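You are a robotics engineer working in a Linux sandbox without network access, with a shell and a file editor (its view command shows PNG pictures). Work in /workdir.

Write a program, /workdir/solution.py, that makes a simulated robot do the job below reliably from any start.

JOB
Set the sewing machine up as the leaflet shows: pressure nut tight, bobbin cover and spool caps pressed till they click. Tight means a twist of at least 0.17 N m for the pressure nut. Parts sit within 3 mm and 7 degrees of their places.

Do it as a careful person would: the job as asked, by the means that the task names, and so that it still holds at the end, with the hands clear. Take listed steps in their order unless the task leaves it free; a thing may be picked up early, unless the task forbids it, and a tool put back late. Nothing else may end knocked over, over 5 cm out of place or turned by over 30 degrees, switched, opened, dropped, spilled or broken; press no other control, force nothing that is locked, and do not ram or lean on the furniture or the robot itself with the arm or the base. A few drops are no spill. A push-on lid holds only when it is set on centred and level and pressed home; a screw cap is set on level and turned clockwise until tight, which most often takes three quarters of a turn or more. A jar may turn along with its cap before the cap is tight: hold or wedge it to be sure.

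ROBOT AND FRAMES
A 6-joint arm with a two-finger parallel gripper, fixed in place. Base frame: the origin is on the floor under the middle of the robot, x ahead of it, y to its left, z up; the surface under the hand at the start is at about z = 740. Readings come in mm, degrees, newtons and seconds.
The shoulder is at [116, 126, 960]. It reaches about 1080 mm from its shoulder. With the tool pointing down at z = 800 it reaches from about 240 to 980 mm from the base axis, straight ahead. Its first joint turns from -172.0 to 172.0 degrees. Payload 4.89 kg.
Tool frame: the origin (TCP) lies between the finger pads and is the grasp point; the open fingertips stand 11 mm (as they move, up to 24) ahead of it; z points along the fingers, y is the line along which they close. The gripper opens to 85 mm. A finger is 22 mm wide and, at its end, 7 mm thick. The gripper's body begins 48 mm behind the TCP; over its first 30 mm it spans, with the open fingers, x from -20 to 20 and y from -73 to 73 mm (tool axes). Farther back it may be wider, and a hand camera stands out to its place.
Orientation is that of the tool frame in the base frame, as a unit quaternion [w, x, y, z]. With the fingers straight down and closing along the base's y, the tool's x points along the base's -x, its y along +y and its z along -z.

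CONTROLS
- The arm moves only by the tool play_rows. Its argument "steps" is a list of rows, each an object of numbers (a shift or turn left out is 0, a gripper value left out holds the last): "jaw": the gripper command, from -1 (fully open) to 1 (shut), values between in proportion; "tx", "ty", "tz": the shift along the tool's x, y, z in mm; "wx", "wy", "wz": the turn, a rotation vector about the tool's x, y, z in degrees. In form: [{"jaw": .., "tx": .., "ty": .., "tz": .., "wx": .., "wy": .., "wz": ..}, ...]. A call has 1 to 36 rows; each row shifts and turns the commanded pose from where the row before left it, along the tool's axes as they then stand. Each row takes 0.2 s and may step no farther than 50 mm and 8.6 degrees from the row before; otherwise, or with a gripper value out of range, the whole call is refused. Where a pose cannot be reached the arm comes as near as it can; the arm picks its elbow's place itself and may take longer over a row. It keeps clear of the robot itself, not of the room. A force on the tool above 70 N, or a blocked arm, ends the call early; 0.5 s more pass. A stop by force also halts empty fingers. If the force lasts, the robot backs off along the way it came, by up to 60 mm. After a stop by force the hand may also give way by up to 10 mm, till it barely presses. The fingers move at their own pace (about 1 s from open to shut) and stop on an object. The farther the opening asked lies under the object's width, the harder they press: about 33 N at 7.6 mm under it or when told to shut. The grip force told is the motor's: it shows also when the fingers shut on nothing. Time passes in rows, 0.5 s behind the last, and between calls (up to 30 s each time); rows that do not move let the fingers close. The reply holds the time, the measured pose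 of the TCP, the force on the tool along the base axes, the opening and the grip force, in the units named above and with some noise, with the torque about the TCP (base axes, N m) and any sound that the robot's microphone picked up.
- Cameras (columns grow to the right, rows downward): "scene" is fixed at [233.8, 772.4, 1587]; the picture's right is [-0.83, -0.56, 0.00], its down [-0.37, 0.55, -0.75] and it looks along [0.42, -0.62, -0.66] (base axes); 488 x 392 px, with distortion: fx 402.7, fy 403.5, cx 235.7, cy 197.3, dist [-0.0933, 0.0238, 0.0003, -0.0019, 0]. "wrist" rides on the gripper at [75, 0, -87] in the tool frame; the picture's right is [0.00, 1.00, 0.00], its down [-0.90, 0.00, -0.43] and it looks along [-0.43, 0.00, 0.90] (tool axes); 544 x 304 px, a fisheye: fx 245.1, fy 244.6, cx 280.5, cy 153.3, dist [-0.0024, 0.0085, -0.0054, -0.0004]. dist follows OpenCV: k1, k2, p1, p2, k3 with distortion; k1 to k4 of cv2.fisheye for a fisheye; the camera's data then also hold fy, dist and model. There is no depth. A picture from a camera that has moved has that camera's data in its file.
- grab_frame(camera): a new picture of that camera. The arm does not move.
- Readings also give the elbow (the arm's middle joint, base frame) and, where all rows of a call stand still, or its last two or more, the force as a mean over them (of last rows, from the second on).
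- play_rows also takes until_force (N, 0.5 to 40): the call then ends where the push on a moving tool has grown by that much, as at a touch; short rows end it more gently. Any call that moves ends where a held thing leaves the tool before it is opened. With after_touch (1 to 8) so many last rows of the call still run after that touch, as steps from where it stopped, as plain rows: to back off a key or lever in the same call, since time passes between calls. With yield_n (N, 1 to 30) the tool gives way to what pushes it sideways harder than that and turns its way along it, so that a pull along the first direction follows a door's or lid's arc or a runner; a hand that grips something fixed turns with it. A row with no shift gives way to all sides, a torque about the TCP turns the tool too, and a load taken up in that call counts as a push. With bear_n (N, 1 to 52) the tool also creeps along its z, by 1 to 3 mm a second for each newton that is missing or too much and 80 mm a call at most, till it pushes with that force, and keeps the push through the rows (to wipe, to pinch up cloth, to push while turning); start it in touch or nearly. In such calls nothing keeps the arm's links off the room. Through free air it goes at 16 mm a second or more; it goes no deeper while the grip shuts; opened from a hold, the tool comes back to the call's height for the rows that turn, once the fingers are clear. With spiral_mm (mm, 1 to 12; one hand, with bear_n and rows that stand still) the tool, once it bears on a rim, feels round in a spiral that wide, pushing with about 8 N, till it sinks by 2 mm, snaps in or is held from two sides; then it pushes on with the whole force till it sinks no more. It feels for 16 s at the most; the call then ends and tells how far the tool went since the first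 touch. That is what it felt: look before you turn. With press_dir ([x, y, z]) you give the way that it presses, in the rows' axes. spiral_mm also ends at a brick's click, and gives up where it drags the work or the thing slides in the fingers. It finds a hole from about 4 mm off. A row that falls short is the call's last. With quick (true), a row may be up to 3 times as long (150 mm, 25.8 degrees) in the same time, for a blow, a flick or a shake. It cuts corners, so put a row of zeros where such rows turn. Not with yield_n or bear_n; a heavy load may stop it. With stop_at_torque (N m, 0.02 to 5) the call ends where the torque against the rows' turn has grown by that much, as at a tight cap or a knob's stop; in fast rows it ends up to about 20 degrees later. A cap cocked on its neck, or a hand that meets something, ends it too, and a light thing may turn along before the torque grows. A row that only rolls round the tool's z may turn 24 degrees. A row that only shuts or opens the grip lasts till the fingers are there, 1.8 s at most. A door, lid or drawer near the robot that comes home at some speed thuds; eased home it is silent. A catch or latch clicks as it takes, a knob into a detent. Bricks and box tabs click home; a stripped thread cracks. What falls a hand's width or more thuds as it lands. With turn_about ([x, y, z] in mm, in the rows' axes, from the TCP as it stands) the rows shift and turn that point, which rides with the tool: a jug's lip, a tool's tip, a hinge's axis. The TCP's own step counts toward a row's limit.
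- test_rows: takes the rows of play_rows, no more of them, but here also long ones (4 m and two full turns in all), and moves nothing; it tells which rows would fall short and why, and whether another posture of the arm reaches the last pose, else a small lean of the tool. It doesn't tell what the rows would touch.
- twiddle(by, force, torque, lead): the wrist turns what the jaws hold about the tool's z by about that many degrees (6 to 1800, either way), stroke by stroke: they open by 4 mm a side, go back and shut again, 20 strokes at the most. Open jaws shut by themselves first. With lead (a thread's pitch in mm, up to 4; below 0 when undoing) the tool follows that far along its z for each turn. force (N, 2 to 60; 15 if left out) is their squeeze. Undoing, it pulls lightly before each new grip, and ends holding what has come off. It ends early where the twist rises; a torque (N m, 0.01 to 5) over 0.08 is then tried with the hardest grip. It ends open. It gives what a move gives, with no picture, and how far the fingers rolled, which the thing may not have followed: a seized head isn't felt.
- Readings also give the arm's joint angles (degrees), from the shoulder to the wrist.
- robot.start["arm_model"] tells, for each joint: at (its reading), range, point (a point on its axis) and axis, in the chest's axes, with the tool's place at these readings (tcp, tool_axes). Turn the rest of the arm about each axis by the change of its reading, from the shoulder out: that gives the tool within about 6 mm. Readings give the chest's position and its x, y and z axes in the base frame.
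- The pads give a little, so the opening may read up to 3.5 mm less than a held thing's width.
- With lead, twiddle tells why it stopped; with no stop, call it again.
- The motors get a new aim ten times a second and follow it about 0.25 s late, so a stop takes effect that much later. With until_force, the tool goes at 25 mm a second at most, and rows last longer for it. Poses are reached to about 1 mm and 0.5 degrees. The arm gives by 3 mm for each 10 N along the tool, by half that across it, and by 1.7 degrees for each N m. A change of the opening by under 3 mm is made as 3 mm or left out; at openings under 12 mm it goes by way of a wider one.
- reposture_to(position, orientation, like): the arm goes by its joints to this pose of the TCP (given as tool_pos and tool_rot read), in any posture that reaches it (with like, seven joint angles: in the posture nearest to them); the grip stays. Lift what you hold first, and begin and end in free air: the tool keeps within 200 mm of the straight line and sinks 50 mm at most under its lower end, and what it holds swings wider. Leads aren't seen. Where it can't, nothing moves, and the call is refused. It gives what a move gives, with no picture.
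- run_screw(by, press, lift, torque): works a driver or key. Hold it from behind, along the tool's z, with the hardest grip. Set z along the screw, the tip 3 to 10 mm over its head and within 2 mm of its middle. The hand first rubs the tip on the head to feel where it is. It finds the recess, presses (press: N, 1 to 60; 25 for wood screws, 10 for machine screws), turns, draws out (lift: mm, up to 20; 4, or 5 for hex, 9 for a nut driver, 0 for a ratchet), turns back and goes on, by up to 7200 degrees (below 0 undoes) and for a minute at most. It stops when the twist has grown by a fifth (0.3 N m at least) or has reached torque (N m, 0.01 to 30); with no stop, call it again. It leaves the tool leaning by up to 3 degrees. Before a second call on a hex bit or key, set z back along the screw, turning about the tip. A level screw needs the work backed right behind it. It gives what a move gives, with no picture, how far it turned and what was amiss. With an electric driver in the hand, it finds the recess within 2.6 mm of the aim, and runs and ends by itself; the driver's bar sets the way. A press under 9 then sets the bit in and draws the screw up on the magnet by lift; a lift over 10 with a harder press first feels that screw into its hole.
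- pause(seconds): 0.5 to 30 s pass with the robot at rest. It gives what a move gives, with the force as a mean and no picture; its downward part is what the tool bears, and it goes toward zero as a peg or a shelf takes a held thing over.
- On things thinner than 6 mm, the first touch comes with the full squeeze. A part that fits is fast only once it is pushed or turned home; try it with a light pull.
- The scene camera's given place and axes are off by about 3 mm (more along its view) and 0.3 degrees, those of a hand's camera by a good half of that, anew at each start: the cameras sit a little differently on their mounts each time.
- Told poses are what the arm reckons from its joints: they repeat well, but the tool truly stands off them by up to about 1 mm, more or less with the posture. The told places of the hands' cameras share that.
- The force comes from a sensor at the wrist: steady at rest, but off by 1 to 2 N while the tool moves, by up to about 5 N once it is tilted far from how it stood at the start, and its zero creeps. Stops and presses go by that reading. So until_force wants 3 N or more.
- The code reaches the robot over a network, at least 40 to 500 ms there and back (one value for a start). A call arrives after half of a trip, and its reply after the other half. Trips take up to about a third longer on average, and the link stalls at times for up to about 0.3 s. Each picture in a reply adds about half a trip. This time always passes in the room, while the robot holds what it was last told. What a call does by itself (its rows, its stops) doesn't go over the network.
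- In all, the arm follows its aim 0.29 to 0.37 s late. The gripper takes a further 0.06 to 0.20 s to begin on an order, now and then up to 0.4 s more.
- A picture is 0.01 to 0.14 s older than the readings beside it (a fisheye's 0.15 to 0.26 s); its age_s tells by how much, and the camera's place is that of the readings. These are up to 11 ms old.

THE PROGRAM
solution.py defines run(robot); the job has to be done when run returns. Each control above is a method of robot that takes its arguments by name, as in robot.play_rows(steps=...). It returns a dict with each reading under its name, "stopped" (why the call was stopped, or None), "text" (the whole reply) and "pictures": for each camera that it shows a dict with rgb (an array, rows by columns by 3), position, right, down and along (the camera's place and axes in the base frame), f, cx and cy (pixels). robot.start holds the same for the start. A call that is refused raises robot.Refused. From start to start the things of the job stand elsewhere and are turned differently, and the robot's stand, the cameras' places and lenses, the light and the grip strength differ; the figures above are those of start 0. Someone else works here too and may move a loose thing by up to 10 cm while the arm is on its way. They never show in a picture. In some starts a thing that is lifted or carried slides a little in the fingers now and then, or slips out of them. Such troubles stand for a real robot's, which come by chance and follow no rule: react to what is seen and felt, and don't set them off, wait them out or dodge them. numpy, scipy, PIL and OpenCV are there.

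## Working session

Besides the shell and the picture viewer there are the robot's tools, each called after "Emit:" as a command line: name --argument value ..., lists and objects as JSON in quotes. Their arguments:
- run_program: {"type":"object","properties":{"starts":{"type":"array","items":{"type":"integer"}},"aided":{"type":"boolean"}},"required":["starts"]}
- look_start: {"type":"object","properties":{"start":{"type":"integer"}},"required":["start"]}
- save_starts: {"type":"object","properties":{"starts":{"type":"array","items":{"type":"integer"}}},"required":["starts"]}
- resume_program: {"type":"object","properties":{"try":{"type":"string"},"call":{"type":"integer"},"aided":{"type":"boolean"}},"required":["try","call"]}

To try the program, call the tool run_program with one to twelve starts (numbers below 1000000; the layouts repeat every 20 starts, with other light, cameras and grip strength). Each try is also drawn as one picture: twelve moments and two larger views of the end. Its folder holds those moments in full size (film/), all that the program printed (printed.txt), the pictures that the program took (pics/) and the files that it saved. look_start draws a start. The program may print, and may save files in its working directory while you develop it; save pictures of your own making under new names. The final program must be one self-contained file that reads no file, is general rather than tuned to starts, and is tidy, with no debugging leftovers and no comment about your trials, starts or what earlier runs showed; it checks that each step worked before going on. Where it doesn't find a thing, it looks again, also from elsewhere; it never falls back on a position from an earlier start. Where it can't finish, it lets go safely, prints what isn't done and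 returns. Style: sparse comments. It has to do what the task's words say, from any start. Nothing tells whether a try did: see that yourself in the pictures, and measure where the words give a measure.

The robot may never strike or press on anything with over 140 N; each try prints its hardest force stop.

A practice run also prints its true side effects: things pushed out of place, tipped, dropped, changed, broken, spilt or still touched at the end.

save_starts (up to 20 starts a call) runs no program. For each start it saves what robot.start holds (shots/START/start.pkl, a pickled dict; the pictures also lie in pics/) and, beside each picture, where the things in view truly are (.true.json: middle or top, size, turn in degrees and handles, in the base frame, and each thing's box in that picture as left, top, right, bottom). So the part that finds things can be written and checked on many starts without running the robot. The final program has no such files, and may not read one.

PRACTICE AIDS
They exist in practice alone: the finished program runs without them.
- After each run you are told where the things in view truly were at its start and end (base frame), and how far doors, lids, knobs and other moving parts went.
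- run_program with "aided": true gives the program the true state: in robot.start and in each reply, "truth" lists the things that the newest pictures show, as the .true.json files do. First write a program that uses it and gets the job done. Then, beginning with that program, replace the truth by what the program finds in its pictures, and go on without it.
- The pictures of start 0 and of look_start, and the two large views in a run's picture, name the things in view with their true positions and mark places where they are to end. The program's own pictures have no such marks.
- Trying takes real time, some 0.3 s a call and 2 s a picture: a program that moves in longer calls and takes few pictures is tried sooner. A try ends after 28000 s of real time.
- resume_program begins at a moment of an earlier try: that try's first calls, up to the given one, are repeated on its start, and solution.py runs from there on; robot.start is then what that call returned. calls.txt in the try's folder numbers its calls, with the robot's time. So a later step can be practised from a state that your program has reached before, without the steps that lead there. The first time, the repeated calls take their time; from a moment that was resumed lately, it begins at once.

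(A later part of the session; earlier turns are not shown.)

View /workdir/v/a.png

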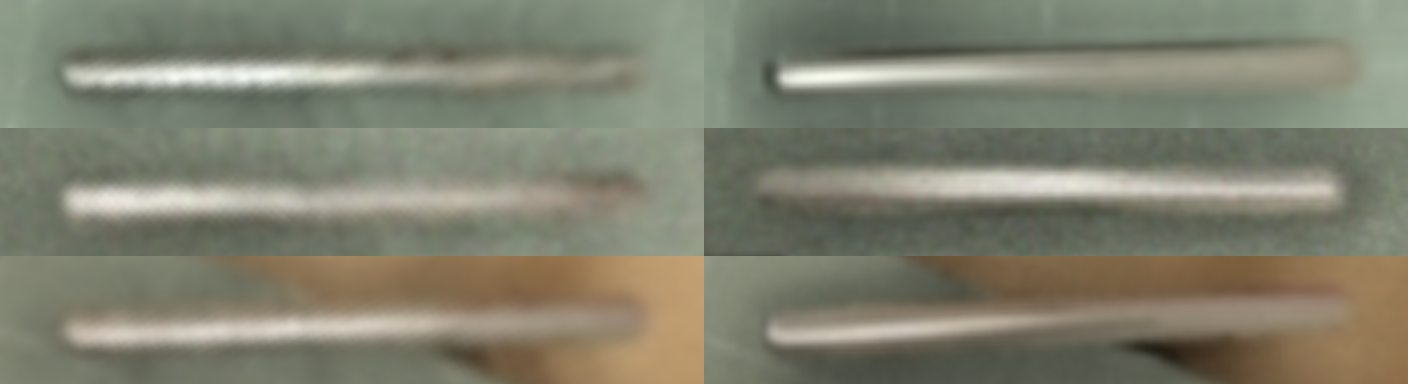

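```bash
cd /workdir && cat build.sh && wc -l src/*.py && cat src/job.py
```

```text
#!/bin/bash
cd /workdir/src
if [ "$1" = dev ]; then cat geo.py devlog.py shapes.py vision.py find.py arm.py plan.py job.py | sed "s/^DROPS = \[\]/DROPS = [$2]/" > ../solution.py
else cat geo.py shapes.py vision.py find.py arm.py plan.py job.py | grep -v '# DEV$' > ../solution.py; fi
python3 -c "import ast;ast.parse(open('/workdir/solution.py').read())"
  164 src/arm.py
   67 src/arm0.py
   71 src/devlog.py
  263 src/find.py
  119 src/geo.py
  497 src/job.py
  229 src/plan.py
  304 src/shapes.py
  169 src/vision.py
   41 src/x1.py
   29 src/x2.py
   22 src/x3.py
 1975 total


# ---------------------------------------------------------------- the job

TIGHT = 0.25  # N m
TABLE_HEIGHT = 740
BEHIND_MACHINE = 130, 0, 0
# Tool positions over the board, with a heading and a pitch.
SURVEY = [(-60, 320, 215, 0, 0), (70, 320, 215, 0, 0), (60, 90, 300, -90, 0), (8, 20, 290, -90, 25),
          (8, -10, 290, 0, -20), (8, -70, 290, 0, 25), (8, -60, 290, 90, 0), (70, -130, 300, 90, 0),
          (90, -350, 215, 0, 0), (-60, -350, 215, 0, 0), (-115, 0, 215, 0, 0)]


class Job:
    def __init__(self, robot):
        self.robot = robot
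        self.arm = Arm(robot)
        self.correction = Pose()
        self.world = self.mat = None
        self.held = self.plan = None
        self.delivered = self.tight = False
        self.leads = {kind: [] for kind in KINDS}  # where such parts were last known to be

    def blinds(self, view):
        things = [(fingers(view.opening), view.tool)]
        if self.world:
            things += [(MACHINE, self.world.machine)] + [(p.kind.solid, p.pose) for p in self.world.parts if p.seated]
        if self.mat is not None:
            things.append((LEAFLET, self.world.leaflet))
        return things

    def look(self):
        view = self.arm.look()
        view.correct(self.correction)
        view.hide(self.blinds(view))
        if self.mat is not None:
            view.paint(self.mat)
        return view

    def go(self, tool, opening=None):
        """Move to a pose by a clear way; returns whether there is one."""
        widest = max(self.arm.opening, opening or 0)
        for way in self.world.route(self.arm.aim, tool, widest, self.held):
            if self.arm.reaches(way):
                if opening is not None:
                    self.arm.open_to(opening, wait=False)
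                self.arm.follow(way, 35 if self.held else 45)
                return True
        if opening is not None and abs(self.arm.opening - opening) > 3:
            if opening < widest:
                self.arm.open_to(opening)
            if self.go(tool):
                self.arm.open_to(opening)
                return True
        LOG("no way", self.world.board.local(tool.p))  # DEV
        return False

    def reach(self, tool, opening=None):
        if not self.go(tool, opening):
            self.world.failed.append(tool)
            raise Setback("the arm found no clear way")

    def look_at(self, point, heading=0, heights=(70, 105, 150, 220, 300)):
        headings = [heading + turn for turn in sorted(range(-150, 181, 30), key=abs)]
        for tool in islice(self.world.viewpoints(point, headings, heights), 0, 40, 4):
            if self.go(tool, 85):
                return self.look()
        return None

    def spot_board(self):
        scene = [Picture(self.robot.start["pictures"]["scene"])]
        home = self.arm.aim
        for bearing in None, 0, -50, 50:
            if bearing is not None:
                self.arm.follow([Pose(rot(UP, bearing) @ [600, 0, max(home.p[2], 1180)], down(bearing))])
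                scene = [Picture(self.robot.grab_frame(camera="scene")["pictures"]["scene"])]
            board = find_board(scene + [self.look()], TABLE_HEIGHT - TABLE_Z)
            if board:
                yield board
                yield board @ Pose(R=rot(UP, 180))

    def survey(self):
        """Find the board, the machine, the leaflet and the parts, and calibrate the hand camera on them."""
        for board in self.spot_board():
            world = self.world = World(board, self.arm.links)
            views = []
            for *position, heading, pitch in SURVEY:
                tool = world.board @ Pose(position, down(heading) @ rot(LEFT, -pitch))
                nearby = (tool + out * unit(tool.p * [1, 1, 0]) + up * UP
                          for out, up in product((0, -40, 40, -80, 80, -130, -180), (0, 50)))
                if any(world.room(pose, 85) > 10 and self.go(pose, 85) for pose in nearby):
                    views.append(self.look())
                    if len(views) <= 2:
                        world.board = fit(views, BOARD, world.board, (15, 15, 1, 0.01, 0.01, 2), (16, 8, 4))
                        world.machine = fit(views, MACHINE, world.board, (15, 15, 0.1, 0.01, 0.01, 2), (16, 8, 4))
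            if len(views) < 6:
                continue
            self.correction, world.board, world.machine = calibrate(views, world.board, world.machine)
            LOG("calibrated", VEC(self.correction), VEC(world.board), VEC(world.machine), agreement(views, MACHINE, world.machine))  # DEV
            if agreement(views, MACHINE, world.machine) > 0.5:
                self.mat = mat_colour(views, world.board)
                LOG("save", "cal", ([(p.p, p.R) for p in (self.correction, world.board, world.machine)], self.mat, self.robot.start))  # DEV
                for view in views:
                    view.paint(self.mat)
                world.find_leaflet(views[:3])
                world.take_stock([step.kind for step in STEPS], views)
                for kind, stands in STANDS.items():
                    self.leads[kind] += [world.board((*at, z + kind.height / 2)) for at, z in stands]
                for part in world.parts:  # DEV
                    LOG("part", "stock", part)  # DEV
                return
        raise GiveUp("the sewing machine wasn't found")

    def guesses(self, kind):
        """Where a part may be: as noted, and then as seen on a sweep that begins where it was last."""
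        world = self.world
        for part in sorted((p for p in world.parts if p.kind is kind and not p.seated), key=by_score, reverse=True):
            self.leads[kind].append(part.middle)
            yield part
        leads = self.leads[kind][:-4:-1] or [world.board(BEHIND_MACHINE)]
        spots = sorted(world.board([(x, y, 0) for x, y in product((-130, 130, 300), range(-540, 541, 180))]),
                       key=lambda spot: norm(spot - leads[0]) + MAT.distance(world.board.local(spot)))
        views, found, tried = [], [], []

        def untried(least):
            for part in sorted(found, key=by_score, reverse=True)[:len(tried) + 3]:
                if part.score > least and all(norm(part.middle - other.middle) > 15 for other in tried):
                    tried.append(part)
                    yield part

        for spot in world.support(np.array(leads + spots)):
            view = self.look_at(spot + 10 * UP, heights=(130, 200, 300))
            if view:
                views.append(view)
                fresh = world.search(kind, views, spot, (190, 190), 8, thorough=True)
                LOG("sweep", world.board.local(spot)[:2].round(), *[f.score for f in fresh[:2]])  # DEV
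                found = fresh + [part for part in found if not any(map(part.overlaps, fresh))]
                yield from untried(kind.convincing * (1 if len(views) % 5 else 0.7))

    def approach(self, part, step):
        """Bring the open hand before a part that two close pictures agree on; None if that fails."""
        world, kind = self.world, part.kind
        views, plan, misses = [], None, 0
        for looks in range(8):
            world.parts = [other for other in world.parts if other is not part] + [part]
            plan = world.plan(part, step, plan)
            if len(views) == 2:
                if plan is None:
                    print(f"{kind.name}: the hand can't get at it")
                    LOG("NOPLAN")  # DEV
                    break
                if max(plan.standoff.gap(self.arm.aim)) < 7 * (looks - 1):
                    return part, plan
            if views and plan:
                self.reach(plan.standoff, plan.opening)
                view = self.look()
            else:
                x, y, _ = -(plan.take if plan else self.arm.aim).R[:, 0] @ world.board.R
                heading = np.degrees(np.arctan2(y, x))
                view = self.look_at(part.middle + UP * max(kind.height / 2 - 10, 0), heading - np.copysign(70, heading))
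            if view is None:
                break
            world.parts.remove(part)
            views = [view] + views[:1]
            seen = max([world.examine(kind, part.middle, views, True),
                        *world.search(kind, views, part.middle, (22, 22), 2, thorough=True)], key=by_score)
            if min(seen.score, likeness([view], kind.solid, seen.pose)[0] + 0.1) < 0.8 * kind.convincing:
                LOG("not there", seen.score)  # DEV
                views, misses = [view], misses + 1
                seen = next(iter(world.search(kind, views, part.middle, (130, 130), 6, thorough=True)), None)
            if not seen or misses > 2 or seen.score < kind.convincing * (1 if len(views) == 2 else 0.8):
                return None
            part = seen
            LOG("part", "seen", part)  # DEV
            world.parts.append(part)
            world.refresh(view, part)
        world.parts.remove(part)
        return None

    def gripping(self):
        width, reply = self.held.kind.width, self.arm.reply
        return width - 4.5 < reply["grip_width"] < width + 2.5 and reply["grip_force"] > 4

    def check_grip(self):
        if not self.gripping():
            raise Setback("it isn't in the fingers as it should be")

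    def pick(self, step):
        arm, kind = self.arm, step.kind
        part, plan = next(filter(None, (self.approach(guess, step) for guess in self.guesses(kind))), (None, None))
        if part is None:
            raise GiveUp(f"no {kind.name} was found within the hand's reach")
        LOG("plan", VEC(plan.held.pose), plan.opening, plan.direct, angle(plan.take.axis, -UP))  # DEV
        if max(plan.standoff.gap(arm.aim)) > 7:
            self.reach(plan.standoff, plan.opening)
        arm.follow([plan.standoff], rest=0)
        if abs(arm.opening - plan.opening) > 2:
            arm.open_to(plan.opening)
        if arm.feel(plan.take.p - arm.aim.p, 6, 3.5):
            if norm(arm.pose.p - plan.take.p) > 4:
                self.world.failed.append(plan.take)
                raise Setback("the fingers met something on the way")
            arm.follow([plan.take + 0.7 * UP], rest=0)
        arm.open_to(plan.held.kind.width - (8 if step.push > 20 else 5.5))
        self.held, self.plan = copy.copy(plan.held), plan
        self.check_grip()
        self.world.parts.remove(part)
        self.leads[kind] = [spot for spot in self.leads[kind] if norm(spot - part.middle) > 25]
        tool = arm.look().tool
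        self.held.pose = plan.held.pose = plan.held.pose + (plan.take.p - tool.p) @ tool.R * [1, 0, 1]
        arm.shift(25 * UP, 6)
        self.check_grip()

    def see_held(self, view):
        """Note whether the part has slid or swung in the fingers since it was taken."""
        kind, expected = self.held.kind, view.tool @ self.plan.held.pose
        pivot = view.tool @ Pose((0, 0, fingertip(kind.width) - 4))
        upright = Pose(pivot.p, np.stack([np.cross(pivot.R[:, 1], UP), pivot.R[:, 1], UP], 1))
        options = [Part(kind, expected, likeness([view], kind.solid, expected)[0])]
        LOG("part", "held 0", options[0])  # DEV
        slides = np.arange(-1, 10)
        for pitch in 0, -10, 10, -20, 20, -32, 32:
            pose = pivot @ Pose(R=rot(LEFT, pitch)) @ pivot.inverse @ expected
            pose += -UP * slides[(likeness([view], kind.solid, pose, np.outer(slides, -UP)) - 0.01 * slides).argmax()]
            pose = fit([view], kind.solid, pose, (0.01, 0.01, 2, 0.01, 4 if pitch else 0.01, 0.01), (3, 2, 2), upright)
            options.append(Part(kind, pose, likeness([view], kind.solid, pose)[0] - (0.2 if pitch else 0.08)))
        LOG("part", "held z", options[1], (options[1].pose.p - expected.p) @ upright.R, max(options[2:], key=by_score).score)  # DEV
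        best = max(options, key=by_score)
        moved = best.score > 0.25 and max(best.pose.gap(expected)) > 1.7
        self.held.pose = view.tool.inverse @ best.pose if moved else self.plan.held.pose

    def see_machine(self, view):
        """The machine's pose as the seats in this picture show it."""
        world = self.world
        moved = fit([view], MACHINE, world.machine, (10, 10, 0.01, 0.002, 0.002, 3), (16, 8, 4, 2))
        old, new = [fit([view], SEATS, pose, (0.3, 0.3, 0.01, 0.002, 0.002, 0.01), (3, 2))
                    for pose in (world.machine, moved)]
        LOG("machine", VEC(world.machine.inverse @ old)[[0, 1]], VEC(world.machine.inverse @ moved)[[0, 1, 5]])  # DEV
        gain = agreement([view], MACHINE, moved) - agreement([view], MACHINE, old)
        if max(moved.gap(world.machine)) > 2.5 and gain > 0.15:
            world.machine = moved
            return new
        return old

    def foot(self):
        """The held part's height over the mat."""
        return self.world.machine.local(self.arm.pose(self.held.pose.p))[2]

    def let_go(self, rise):
        self.arm.open_to(self.held.kind.width + LOOSE)
        self.held = None
        self.arm.shift(rise * UP)

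    def put_down(self, kind):
        _, goal = self.world.to_free_spot(self.held, self.arm.pose.p)
        if goal is None:
            raise Setback("there is no free spot on the mat")
        self.reach(goal @ self.held.pose.inverse + HOVER * UP)
        self.arm.feel(-(HOVER + 4) * UP, 3.5, 1.2)
        if angle(goal.axis, UP) > 60:
            self.world.failed.append(self.plan.take)
        self.note_loose(kind, self.held.kind.middle(goal))
        self.let_go(STANDOFF)

    def line_up(self, step, aside):
        """Hold the part just over its seat, aside by so much along the fingers' width; False if the grip forbids it."""
        world = self.world
        for _ in range(3):
            goal = next(filter(None, (world.to_seat(self.held, step, short=short)[1] for short in (0, 1.5))), None)
            if goal is None or angle(self.held.pose.axis, -UP) > step.kind.max_pitch + 8:
                return False
            over = Pose((*step.at, step.hover), world.machine.R.T @ goal.R)
            self.reach(world.machine @ over @ self.held.pose.inverse)
            self.check_grip()
            view = self.look()
            self.see_held(view)
            view.hide(self.blinds(view) + [(step.kind.solid, view.tool @ self.held.pose)])
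            tool = self.see_machine(view) @ over @ self.held.pose.inverse
            if tool.gap(view.tool)[1] < 3:
                self.arm.follow([tool + aside * np.cross(tool.R[:, 1], UP)], 8, 0)
                return True
        return False

    def note_foot(self, height):
        """The held part was felt to reach at least this far down: allow for a slide in the fingers."""
        slide = self.foot() - height
        if slide > 3:
            LOG("slid", slide)  # DEV
            self.held.pose = self.plan.held.pose = self.held.pose + -slide * UP @ self.arm.pose.R

    def hemmed_in(self):
        """Whether the held part meets something on both sides, as it does once it is in its seat."""
        arm, middle = self.arm, self.arm.aim
        for side in 6, -6:
            met = arm.feel(side * middle.R[:, 1], 3, 0.35)
            arm.follow([middle], rest=0)
            if not met:
                return False
        return True

    def lower(self, step, search):
        """Feel the part into its seat; returns whether it went in."""
        arm = self.arm
        inside = max(step.entry - 4, step.release)
        if arm.feel((inside - step.hover) * UP, 4, 1.1) and (search or step.kind is not COVER):
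            found = self.hemmed_in()
            LOG("hemmed", found, self.foot())  # DEV
            if not found:
                self.note_foot(step.entry)
                sank = "sank" in (arm.bear(9, 3, spiral_mm=3) or "") or self.foot() < step.entry - 6
                found = sank or self.hemmed_in()
                LOG("spiral", found, self.foot())  # DEV
            if not found:
                return False
            self.note_foot(inside)
        if self.foot() > step.release + 0.7 and not step.push:
            arm.feel((step.release - self.foot()) * UP, 5, 2.5)
        if step.push:
            arm.feel((step.home - self.foot() - 1 - GIVE * step.push) * UP, step.push, 1.5)
            arm.ease_off()
        if step.clicks and not self.clicked():
            arm.bear(step.push, 12)
        LOG("lowered", self.foot())  # DEV
        self.check_grip()
        return self.clicked() or search if step.kind is COVER else self.foot() < inside + 2 or self.hemmed_in()

    def press(self, step, force):
        """Press on a part in its seat with the fingertips; returns how high it stands over its place."""
        opening = 10 if step.kind in (EMPTY_BOBBIN, FELT, *SPOOLS) else 0
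        top = step.home + step.kind.height
        options = []
        for pitch, heading in product((0, 11, -11), range(0, 360, 15)):
            R = down(heading) @ rot(LEFT, -pitch)
            tool = self.world.seat(step, top) @ Pose(UP * abs(pitch) / 8 - fingertip(opening) * R[:, 2], R)
            room = self.world.room(tool + 3 * UP, opening, fine=8)
            options.append((self.world.awkwardness(tool) - 3 * min(room, 8) + 1000 * (room < 0), tool))
        _, tool = min(options, key=first)
        rise = max(step.entry - top, 0) + 16
        self.reach(tool + rise * UP, opening)
        self.arm.open_to(opening)
        if self.arm.feel(-(rise + 4) * UP, 4, 1.5):
            self.arm.bear(force, 12)
        proud = (self.arm.pose.p - tool.p)[2]
        LOG("pressed", proud)  # DEV
        self.arm.shift((rise + HOVER) * UP)
        return proud

    def see_seated(self, step):
        """How high the part stands over its place; None if it isn't seen there."""
        rises = np.arange(-1, step.entry - step.home + 4, 0.5)
        pose, views = self.world.seat(step, step.home), []
        for heading in -90 if step.at == RACE else 0, -50:
            view = self.look_at(pose(UP * step.kind.height), heading, (55, 80, 110, 150))
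            if view:
                views.append(view)
                pose = self.see_machine(view) @ Pose((*step.at, step.home), rot(UP, 90))
                scores = likeness(views, step.kind.solid, pose, np.outer(rises, UP))
                LOG("part", "seated", Part(step.kind, pose, scores.max()), rises[scores.argmax()])  # DEV
                if scores.max() > 0.7 * step.kind.convincing and rises[scores.argmax()] <= 2.5:
                    break
        return rises[scores.argmax()] if views and scores.max() > 0.5 * step.kind.convincing else None

    def tighten(self):
        """Run the nut down until the twist rises to what is asked, and try it once more."""
        arm, centred, stops = self.arm, self.arm.pose, []
        for _ in range(7):
            turn = 45 if stops and stops[-1] else 720
            stopped = arm.read(self.robot.twiddle(by=turn, force=30, torque=TIGHT, lead=1))
            stops.append("torque asked" in (stopped or ""))
            arm.aim = arm.pose
            arm.open_to(arm.opening, wait=False)
            arm.follow([centred + UP * (arm.pose.p - centred.p)[2]], rest=0)
            if sum(stops) > 1:
                break
        self.tight = any(stops)

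    def clicked(self):
        return "snap" in self.arm.sounds or "click" in self.arm.sounds

    def deliver(self, step):
        """Put the held part into its seat, or else down on the mat for a better grip."""
        self.arm.sounds = ""
        for attempt, aside in enumerate((0, 0, 1, -1) if self.plan.direct else ()):
            if not self.line_up(step, aside):
                break
            if self.lower(step, attempt > 0):
                if step.kind is NUT:
                    self.tighten()
                self.delivered = True
                self.let_go(max(step.entry - step.release, step.kind.height / 2) + 15)
                return
            self.arm.shift((step.hover - self.foot()) * UP, 6)
        self.put_down(step.kind)

    def retighten(self, step, proud):
        height, depth = NUT.holds[0]
        z = step.home + max(proud - 1, 0) + height - depth + fingertip(NUT.width)
        tools = [self.world.seat(step, z) @ Pose(R=down(heading)) for heading in range(0, 360, 15)]
        self.reach(min(tools, key=self.world.awkwardness) + HOVER * UP, NUT.width + 12)
        self.arm.feel(-HOVER * UP, 6, 2)
        self.tighten()
        self.arm.shift(HOVER * UP)

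    def confirm(self, step):
        """Whether the part is home, after pressing or turning it there if need be."""
        if step.push and not step.clicks:
            return abs(self.press(step, 40)) < 2.5 or abs(self.press(step, 52)) < 2.5
        proud = self.see_seated(step)
        if proud is None or step.kind is SPRING:
            return proud is not None or step.clicks and self.clicked()
        if step.kind is NUT:
            if proud > 3 or not self.tight:
                self.retighten(step, proud)
            return self.tight
        for force in (40, 52) if step.clicks else (12,):
            if proud > 2.5 or step.clicks and not self.clicked():
                proud = self.press(step, force)
        if step.clicks and not self.clicked():
            print(f"{step.kind.name}: no click was heard")
            return abs(proud) < 0.7
        return abs(proud) <= 2.5

    def note_loose(self, kind, point):
        self.world.parts.append(Part(kind, Pose(self.world.support(point)), 1))

    def collect_itself(self, step):
        """After a setback: see whether the part is still held, and back away from whatever is near."""
        arm = self.arm
        arm.read(self.robot.pause(seconds=0.5))
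        arm.aim = arm.pose
        if self.held and not self.gripping():
            part = Part(self.held.kind, arm.pose @ self.held.pose)
            self.plan.direct = False
            if arm.reply["grip_force"] < 4 or arm.opening < 2 or norm(arm.pose.p - self.plan.take.p) < 5:
                self.held = None
                self.delivered = norm(self.world.seat(step, 0).local(part.middle)[:2]) < 15
                if not self.delivered and not any(map(part.overlaps, self.world.parts)):
                    self.note_loose(step.kind, part.middle)
                arm.open_to(max(arm.opening, part.kind.width) + LOOSE)
        if self.world.room(arm.aim, arm.opening, held=self.held) < 10:
            backs = [arm.aim + 30 * way for way in (-arm.aim.axis, UP)]
            arm.follow([max(backs, key=lambda pose: self.world.room(pose, arm.opening, held=self.held))], 10, 0)

    def do(self, step):
        world = self.world
        world.failed.clear()
        self.delivered = shaken = False
        for _ in range(12):
            try:
                if shaken:
                    shaken = False
                    self.collect_itself(step)
                if not self.delivered:
                    if not self.held:
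                        self.pick(step)
                    self.deliver(step)
                if self.delivered:
                    home = world.seat(step, step.home)
                    if self.confirm(step):
                        world.parts.append(Part(step.kind, home, 1, seated=True))
                        return
                    self.delivered = False
                    self.note_loose(step.kind, home.p)
            except (Setback, self.robot.Refused) as setback:
                print(f"{step.kind.name}: {setback}")
                LOG("SETBACK", str(setback))  # DEV
                shaken = True
        raise GiveUp(f"the {step.kind.name} couldn't be fitted")

    def withdraw(self, step):
        """Set down what the hand may still hold, and leave it clear of the machine."""
        for _ in range(3):
            try:
                self.collect_itself(step)
                if self.held:
                    self.put_down(step.kind)
                if any(self.go(self.world.board @ Pose((x, 0, 400), down(0)), 85) for x in (-100, -40, -160)):
                    return
            except (Setback, self.robot.Refused) as setback:
                print(f"withdrawing: {setback}")
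        print("The hand couldn't withdraw.")


def run(robot):
    job, left = Job(robot), list(STEPS)
    LOG("job", job)  # DEV
    try:
        job.survey()
        for step in STEPS:
            LOG("STEP", step.kind.name)  # DEV
            job.do(step)
            left.remove(step)
    except (GiveUp, Setback, robot.Refused) as trouble:
        print(f"Stopped: {trouble}")
    if job.world:
        job.withdraw((left or STEPS)[0])
    print("Not done: " + ", ".join(step.kind.name for step in left) if left else "The sewing machine is set up.")
```

```bash
cd /workdir && cat src/geo.py src/shapes.py
```

```text
"""Set up the sewing machine in the leaflet's order.

Models of the board, the machine and the parts are fitted to the hand camera's pictures. Each part is looked at
again before it is taken, felt into its seat and checked there; one that slips out is sought and taken anew.
Units are mm, degrees and newtons.
"""
import copy
from dataclasses import dataclass, replace
from functools import cached_property, lru_cache
from itertools import islice, product
from operator import attrgetter, itemgetter

import cv2
import numpy as np
from scipy import ndimage
from scipy.spatial.transform import Rotation


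# ---------------------------------------------------------------- geometry

AHEAD, LEFT, UP = np.eye(3)
first, by_score = itemgetter(0), attrgetter("score")


def norm(v):
    return np.sqrt(np.einsum("...i,...i", v, v))


def unit(v):
    v = np.asarray(v, float)
    return v / np.maximum(norm(v), 1e-12)[..., None]


def rot(axis, degrees):
    return turned(unit(axis) * np.radians(degrees))


def down(yaw):
    """Tool pointing down; at yaw 0 the hand camera is on the -x side."""
    return rot(UP, yaw) @ np.diag([-1.0, 1.0, -1.0])


def angle(a, b):
    return np.degrees(np.arccos(np.clip(np.dot(a, b), -1, 1)))


def swing(axis):
    """The shortest turn that takes UP to the axis, as a rotation vector."""
    side = np.cross(UP, axis)
    return np.radians(angle(UP, axis)) * (unit(side) if side.any() else np.array([0.0, 1.0, 0.0]))


def turned(vector):
    return cv2.Rodrigues(np.asarray(vector, float))[0]


class Pose:
    def __init__(self, p=(0, 0, 0), R=np.eye(3)):
        self.p, self.R = np.array(p, float), R

    def __call__(self, points):
        return np.asarray(points, float) @ self.R.T + self.p

    def __matmul__(self, other):
        return Pose(self(other.p), self.R @ other.R)

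    def __add__(self, shift):
        return Pose(self.p + shift, self.R)

    @property
    def axis(self):
        return self.R[:, 2]

    @property
    def inverse(self):
        return Pose(-self.p @ self.R, self.R.T)

    def local(self, points):
        return (np.asarray(points, float) - self.p) @ self.R

    def gap(self, other):
        cosine = (np.trace(self.R.T @ other.R) - 1) / 2
        return norm(self.p - other.p), np.degrees(np.arccos(np.clip(cosine, -1, 1)))


class View:
    """A picture with its camera."""

    def __init__(self, pic):
        self.rgb = pic["rgb"]
        self.pos = np.array(pic["position"], float)
        u, _, vt = np.linalg.svd(np.array([pic["right"], pic["down"], pic["along"]], float).T)
        self.axes = u @ vt
        self.focal = np.array([pic["f"], pic.get("fy", pic["f"])], float)
        self.centre = np.array([pic["cx"], pic["cy"]], float)
        self.dist = np.array(pic["dist"], float)
        self.fisheye = pic["model"] == "fisheye"

    def project(self, points):
        q = (np.asarray(points, float) - self.pos) @ self.axes
        k = self.dist
        if self.fisheye:
            r = np.maximum(np.hypot(q[..., 0], q[..., 1]), 1e-9)
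            t = np.arctan2(r, q[..., 2])
            s = t * t
            gain = t * (1 + s * (k[0] + s * (k[1] + s * (k[2] + s * k[3])))) / r
            xy = q[..., :2] * gain[..., None]
        else:
            x, y = q[..., 0] / q[..., 2], q[..., 1] / q[..., 2]
            s = x * x + y * y
            g = 1 + s * (k[0] + s * (k[1] + s * k[4]))
            xy = np.stack([x * g + 2 * k[2] * x * y + k[3] * (s + 2 * x * x),
                           y * g + k[2] * (s + 2 * y * y) + 2 * k[3] * x * y], -1)
        return xy * self.focal + self.centre

    def rays(self, pixels):
        undistort = cv2.fisheye.undistortPoints if self.fisheye else cv2.undistortPoints
        xy = undistort(((pixels - self.centre) / self.focal).reshape(-1, 1, 2), np.eye(3), self.dist)[:, 0]
        return unit(np.column_stack([xy, np.ones(len(xy))])) @ self.axes.T


# ---------------------------------------------------------------- shapes

SKIN = 0.08


def slab(start, step, low, high):
    step = np.where(abs(step) < 1e-9, 1e-9, step)
    a, b = (low - start) / step, (high - start) / step
    return np.minimum(a, b), np.maximum(a, b)


def line(a, b, pitch):
    a, b = np.asarray(a, float), np.asarray(b, float)
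    n = int(np.clip(norm(b - a) / pitch, 1, 50))
    return a + (b - a) * ((np.arange(n) + 0.5) / n)[:, None], np.tile(unit(b - a), (n, 1))


def spaced(a, b, pitch):
    return np.linspace(a, b, int((b - a) / pitch) + 2)


def spokes(count):
    a = np.arange(count) * 2 * np.pi / count
    return np.stack([np.cos(a), np.sin(a), 0 * a], 1)


def joined(pieces):
    return [np.concatenate(column) for column in zip(*pieces)]


class Box:
    bore = 0

    def __init__(self, x, y, z, paint=None):
        self.low, self.high = np.sort(np.array([x, y, z], float)).T
        self.paint = paint

    def distance(self, points):
        q = np.maximum(self.low - points, points - self.high)
        return norm(np.maximum(q, 0)) + np.minimum(q.max(-1), 0)

    def hit(self, eye, rays):
        a, b = slab(eye[:, None], rays.T, self.low[:, None] + SKIN, self.high[:, None] - SKIN)
        enter = a.max(0)
        return np.where((0 < enter) & (enter < b.min(0)), enter, np.inf)

    @cached_property
    def rims(self):
        corners = np.array(list(product(*zip(self.low, self.high))))
        return joined(line(corners[i], corners[i + k], 1.8) for i in range(8) for k in (1, 2, 4) if not i & k)

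    def edges(self, eye):
        return self.rims

    def skin(self, pitch):
        faces = []
        for k in range(3):
            spans = [spaced(a, b, pitch) for a, b in zip(self.low, self.high)]
            spans[k] = self.low[k], self.high[k]
            faces += product(*spans)
        return np.unique(faces, axis=0)


class Tube:
    """An upright cylinder; a bore goes down to `floor` above its foot, or right through."""

    def __init__(self, radius, z, paint=None, bore=0, floor=-1, at=(0, 0)):
        self.radius, self.z, self.paint, self.bore, self.floor = radius, z, paint, bore, floor
        self.at = np.array([*at, 0.0])
        self.low, self.high = self.at + [-radius, -radius, z[0]], self.at + [radius, radius, z[1]]

    def distance(self, points):
        a = norm(points[..., :2] - self.at[:2]) - self.radius
        b = np.maximum(self.z[0] - points[..., 2], points[..., 2] - self.z[1])
        return np.hypot(np.maximum(a, 0), np.maximum(b, 0)) + np.minimum(np.maximum(a, b), 0)

    def hit(self, eye, rays):
        x, y, z = eye - self.at
        square = np.maximum(rays[:, 0] ** 2 + rays[:, 1] ** 2, 1e-9)
        middle = -(x * rays[:, 0] + y * rays[:, 1]) / square

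        def span(radius, low, high):
            half = np.sqrt(np.maximum(middle ** 2 - (x * x + y * y - radius ** 2) / square, 0))
            a, b = slab(z, rays[:, 2], low, high)
            return np.maximum(a, middle - half), np.minimum(b, middle + half)

        enter, leave = span(self.radius - SKIN, self.z[0] + SKIN, self.z[1] - SKIN)
        if self.bore:
            a, b = span(self.bore + SKIN, self.z[0] + self.floor - SKIN, self.z[1] + 1)
            enter = np.where((a <= enter) & (enter < b), b, enter)
        return np.where((0 < enter) & (enter < leave), enter, np.inf)

    @cached_property
    def rims(self):
        circles = [(self.radius, z) for z in self.z]
        if self.bore:
            circles += [(self.bore, self.z[1]), (self.bore, self.z[0] + max(self.floor, 0))]
        rings = [(r, z, spokes(int(np.clip(4 * r, 20, 56)))) for r, z in circles]
        return joined((self.at + r * out + UP * z, np.cross(UP, out)) for r, z, out in rings)

    def edges(self, eye):
        x, y, _ = eye - self.at
        spread = np.arccos(self.radius / max(np.hypot(x, y), self.radius))
        sides = [self.at + self.radius * np.array([np.cos(a), np.sin(a), 0])
                 for a in np.arctan2(y, x) + np.array([-spread, spread])]
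        return joined([self.rims] + [line(s + UP * self.z[0], s + UP * self.z[1], 1.5) for s in sides])

    def skin(self, pitch):
        rings = [*product([self.radius], spaced(*self.z, pitch)),
                 *product(spaced(self.bore, self.radius, pitch)[:-1], self.z)]
        return np.concatenate([self.at + UP * z + r * spokes(int(2 * np.pi * r / pitch) + 3) for r, z in rings])


class Roller:
    """A cylinder that lies along y."""
    SWAP = [0, 2, 1]
    paint, bore = None, 0

    def __init__(self, radius, y, at):
        self.tube = Tube(radius, y, at=at)
        self.low, self.high = self.tube.low[self.SWAP], self.tube.high[self.SWAP]

    def distance(self, points):
        return self.tube.distance(points[..., self.SWAP])

    def hit(self, eye, rays):
        return self.tube.hit(eye[self.SWAP], rays[:, self.SWAP])


class Solid:
    """A union of pieces; those without paint hide and obstruct but aren't looked for."""

    def __init__(self, *pieces):
        self.pieces = pieces
        self.painted = [piece for piece in pieces if piece.paint]
        self.lows, self.highs = np.array([[piece.low, piece.high] for piece in pieces]).swapaxes(0, 1)
        self.bounds = Box(*zip(self.lows.min(0), self.highs.max(0)))

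    def distance(self, points):
        return np.min([piece.distance(points) for piece in self.pieces], 0)

    def clearance(self, centres, radii, plenty=20.0):
        """The gaps to some spheres, up to plenty."""
        gaps = np.full(len(centres), plenty)
        near = self.bounds.distance(centres) - radii < plenty
        if near.any():
            centres, radii = centres[near], radii[near]
            low, high = (centres - radii[:, None]).min(0) - plenty, (centres + radii[:, None]).max(0) + plenty
            for k in np.flatnonzero(((self.lows < high) & (self.highs > low)).all(1)):
                gaps[near] = np.minimum(gaps[near], self.pieces[k].distance(centres) - radii)
        return gaps

    def hit(self, eye, rays):
        """How many ray lengths from the eye each ray meets the solid."""
        return np.min([piece.hit(eye, rays) for piece in self.pieces], 0)

    def outline(self, eye):
        points, tangents = joined(piece.edges(eye) for piece in self.painted)
        seen = self.hit(eye, points - eye) > 1
        return points[seen], tangents[seen]

    @cached_property
    def hull(self):
        return np.concatenate([piece.skin(5) for piece in self.pieces])


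def fingertip(opening):
    """How far the fingertips stand ahead of the TCP."""
    return np.sqrt(57.5 ** 2 - (opening / 2 - 5.5) ** 2) - 33


@lru_cache(None)
def fingers(opening):
    half, tip = opening / 2, fingertip(opening)
    sizes = [(11, half, half + 7.5, tip - 37.5, tip), (8, half + 7, half + 13.5, tip - 40, tip - 6),
             (19, half, half + 31, tip - 60, tip - 39), (20, 0.6 * half, 52 + half / 2, -50, tip - 52),
             (20, 0, 64 + half / 4, -92, -46)]
    return Solid(*[Box((-x, x), (side * a, side * b), (c, d)) for x, a, b, c, d in sizes for side in (-1, 1)])


@lru_cache(None)
def hand_points(opening):
    """Points on the hand, with the room that each is to keep."""
    body = [Tube(38, (-190, -95)), Box((-55, -33), (-14, 14), (-117, -80)), Box((38, 97), (-14, 14), (-118, -80))]
    grain = [(4, 0.5)] * 2 + [(6, 1)] * 2 + [(11, 4)] * 6 + [(12, 5)] * 3
    skins = [(piece.skin(pitch), room) for piece, (pitch, room) in zip([*fingers(opening).pieces, *body], grain)]
    return joined((points, np.full(len(points), float(room))) for points, room in skins)


# The board's and the machine's frames: origin in the middle of the mat, x to the rear, y toward the needle.
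TABLE_Z = -10
PIN_HOLDERS = (-40, -385), (40, -385)
FELT_STANDS = (-85, -245), (-85, -315)
MAT = Box((-149.2, 149.2), (-429, 429), (TABLE_Z, 0), "mat")
BOARD = Solid(MAT, Tube(2.5, (0, 6), at=(86, 245)),
              *[Tube(10.8, (0, 16), "wood", bore=3.2, floor=1, at=at) for at in PIN_HOLDERS],
              *[Tube(9, (0, 9), at=at) for at in FELT_STANDS],
              *[Box((x - 3, x + 3), (310, 350), (0, 8), "wood") for x in (14, 46)])
RACE, STUD, HEAD_PIN, WHEEL_PIN, WINDER = [(8, y) for y in (127, 59, -7, -65, -121)]
BED_Z = 38.5
MACHINE = Solid(
    Box((-95, 95), (-177, 177), (0, 30), "walnut"), Box((-83, 83), (-165, 165), (30, 36)),
    Box((-83, 83), (-165, 102), (30, BED_Z)), Box((-83, -19), (102, 165), (30, BED_Z)),
    Box((35, 83), (102, 165), (30, BED_Z)), Box((-19, 35), (152, 165), (30, BED_Z)),
    Tube(19.9, (33, 36.1), "grey", bore=16.3, at=RACE),
    Tube(43, (36, 62), at=(8, -113)), Tube(31, (36, 200), at=(8, -113)), Box((-38, 8), (-130, -96), (68, 102)),
    Box((-14, 30), (-113, 40), (160, 208)), Box((-14, 30), (39, 81), (104, 212)), Box((-34, 8), (45, 72), (125, 195)),
    Roller(49, (-174, -156), (8, 184)), Roller(15, (-182, -130), (8, 184)),
    Tube(3, (212, 245), "grey", at=STUD),
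    *[Tube(13.5, (200, 221), "black", bore=2.9, floor=7, at=at) for at in (HEAD_PIN, WHEEL_PIN)],
    Tube(11.4, (198, 217), "grey", at=WINDER), Tube(3, (217, 230), at=WINDER))
SEATS = Solid(*MACHINE.pieces[1:])
FITTED = Solid(*MACHINE.pieces, *[Tube(15, (221, 284), at=at) for at in (HEAD_PIN, WHEEL_PIN)])
LEAFLET = Solid(Box((0, 3), (-210, 210), (0, 300), "grey"))


@dataclass(eq=False)
class Kind:
    """A sort of part, standing on its foot at the origin."""
    name: str
    solid: Solid
    width: float  # between the fingers
    holds: list  # a height on its axis, and how far the fingertips reach past that point
    max_pitch: float = 20  # between the tool and its axis as it goes into its seat
    stances: tuple = (0, 35, 90)  # tilts at which it may be let go on the mat
    reversible: bool = True
    round: bool = True

    def __post_init__(self):
        self.height = self.solid.hull[:, 2].max()
        self.radius = norm(self.solid.hull[:, :2]).max()
        self.paints = {piece.paint for piece in self.solid.painted} - {"wood", "bare"}
        self.convincing = 0.28 if "chrome" in self.paints else 0.5  # the likeness that it takes to believe in one

    def middle(self, pose):
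        return pose(UP * self.height / 2)

    def laid(self, R):
        """Its pose when it is turned by R and lies on the origin."""
        return Pose(-UP * (self.solid.hull @ R[2]).min() - R[:, 2] * [1, 1, 0] * self.height / 2, R)

    def flipped(self, pose):
        return pose @ Pose(UP * self.height, rot(LEFT, 180))


def reel(radius, height, flange, core, bore, paints):
    spans = (0, flange), (flange, height - flange), (height - flange, height)
    return Solid(*[Tube(r, z, paint, bore) for r, z, paint in zip((radius, core, radius), spans, paints)])


CASE = Kind("bobbin case", Solid(Tube(15.8, (0, 14), "black", 10.7, 2)), 32, [(11, 3), (9, 5)], reversible=False)
FULL_BOBBIN = Kind("full bobbin", reel(10.3, 11.7, 1.2, 9.8, 2.6, ("grey", "teal", "grey")), 20.6, [(9, 2.6), (7, 4)])
EMPTY_BOBBIN = Kind("empty bobbin", reel(10.3, 11.7, 1.2, 4.5, 2.6, ("bare", "bare", "grey")), 20.6,
                    [(6, 5.4), (10, 6), (10, 3.5)])
COVER = Kind("bobbin cover", Solid(Box((-21, 21), (-23, 23), (0, 2.3)), Box((-24, 24), (-26, 26), (2.3, 5), "grey"),
                                   Box((-5.3, 5.3), (-12.8, 12.8), (5, 13), "grey")),
             26, [(10, 4), (11, 3), (11.5, 2)], max_pitch=11, stances=(0, 35), reversible=False, round=False)
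UPTURNED_COVER = replace(COVER, solid=Solid(Box((-5, 5), (-13, 13), (0, 8)), Box((-24, 24), (-26, 26), (8, 11))),
                         width=52, holds=[(9.5, 4), (9.5, 2.5)], max_pitch=-1, stances=(110,))
SPRING = Kind("presser spring", Solid(Tube(5.8, (0, 20), "chrome", 4.3)), 12, [(13, 8), (14, 4.5), (15, 2)],
              max_pitch=90, stances=(0, 90))
NUT = Kind("pressure nut", Solid(Tube(7, (0, 4), bore=3), Tube(12.2, (4, 14), "brass", 3)), 24.8,
           [(9, 6), (10, 3.5)], max_pitch=0, stances=(0, 25, 90), reversible=False)
PIN = Kind("spool pin", Solid(Tube(2.9, (0, 72), "chrome")), 6, [(49, 10), (56, 5), (56, 2.3), (56, 1.7)],
           max_pitch=90, stances=(0, 90))
FELT = Kind("spool felt", Solid(Tube(13.8, (0, 3.6), "red", 3.2)), 28, [(2, 4), (2, 1.4), (2, 0.8), (3, 1.4), (3, 0.6)],
            stances=(0, 35))
TEAL_SPOOL, PINK_SPOOL = SPOOLS = [
    Kind(f"{paint} spool", reel(15, 43, 4, 14, 3.2, ("wood", paint, "wood")), 29.5, [(30, 10), (22, 9), (30, 5)],
         max_pitch=90, stances=(0, 90))
    for paint in ("teal", "pink")]
CAP = Kind("spool cap", Solid(Tube(13.5, (0, 3), "grey", 3.2), Tube(6.7, (3, 15), "grey")), 14,
           [(10, 5.5), (11, 3.3), (12, 2.5)], reversible=False)
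TOPPLED_CAP = replace(CAP, width=27, holds=[(1.5, 6), (1.5, 3)], max_pitch=-1, stances=(35, 52, 90))
STANDS = {PIN: [(at, 0) for at in PIN_HOLDERS], FELT: [(at, 9) for at in FELT_STANDS]}


@dataclass(eq=False)
class Step:
    kind: Kind
    at: tuple
    entry: float  # height of the part's foot where it meets its seat
    release: float  # where the fingers let go
    home: float
    push: float = 0
    clicks: bool = False

    @property
    def hover(self):
        """Where the part's foot is held for a look; a long part may have slid farther."""
        return self.entry + 20 + self.kind.height / 6


STEPS = [Step(CASE, RACE, 36, 31.5, 22), Step(FULL_BOBBIN, RACE, 36, 32.5, 24),
         Step(COVER, RACE, 39, 36, 36, push=38, clicks=True),
         Step(SPRING, STUD, 245, 213, 212), Step(NUT, STUD, 245, 240, 232),
         Step(EMPTY_BOBBIN, WINDER, 230, 217, 217, push=16),
         *[Step(PIN, at, 221, 207, 207, push=30) for at in (HEAD_PIN, WHEEL_PIN)],
         *[Step(FELT, at, 279, 224.5, 221) for at in (HEAD_PIN, WHEEL_PIN)],
         Step(TEAL_SPOOL, HEAD_PIN, 279, 226, 225), Step(PINK_SPOOL, WHEEL_PIN, 279, 226, 225),
         *[Step(CAP, at, 279, 268.5, 268.5, push=26, clicks=True) for at in (HEAD_PIN, WHEEL_PIN)]]
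KINDS = list(dict.fromkeys(step.kind for step in STEPS))
```

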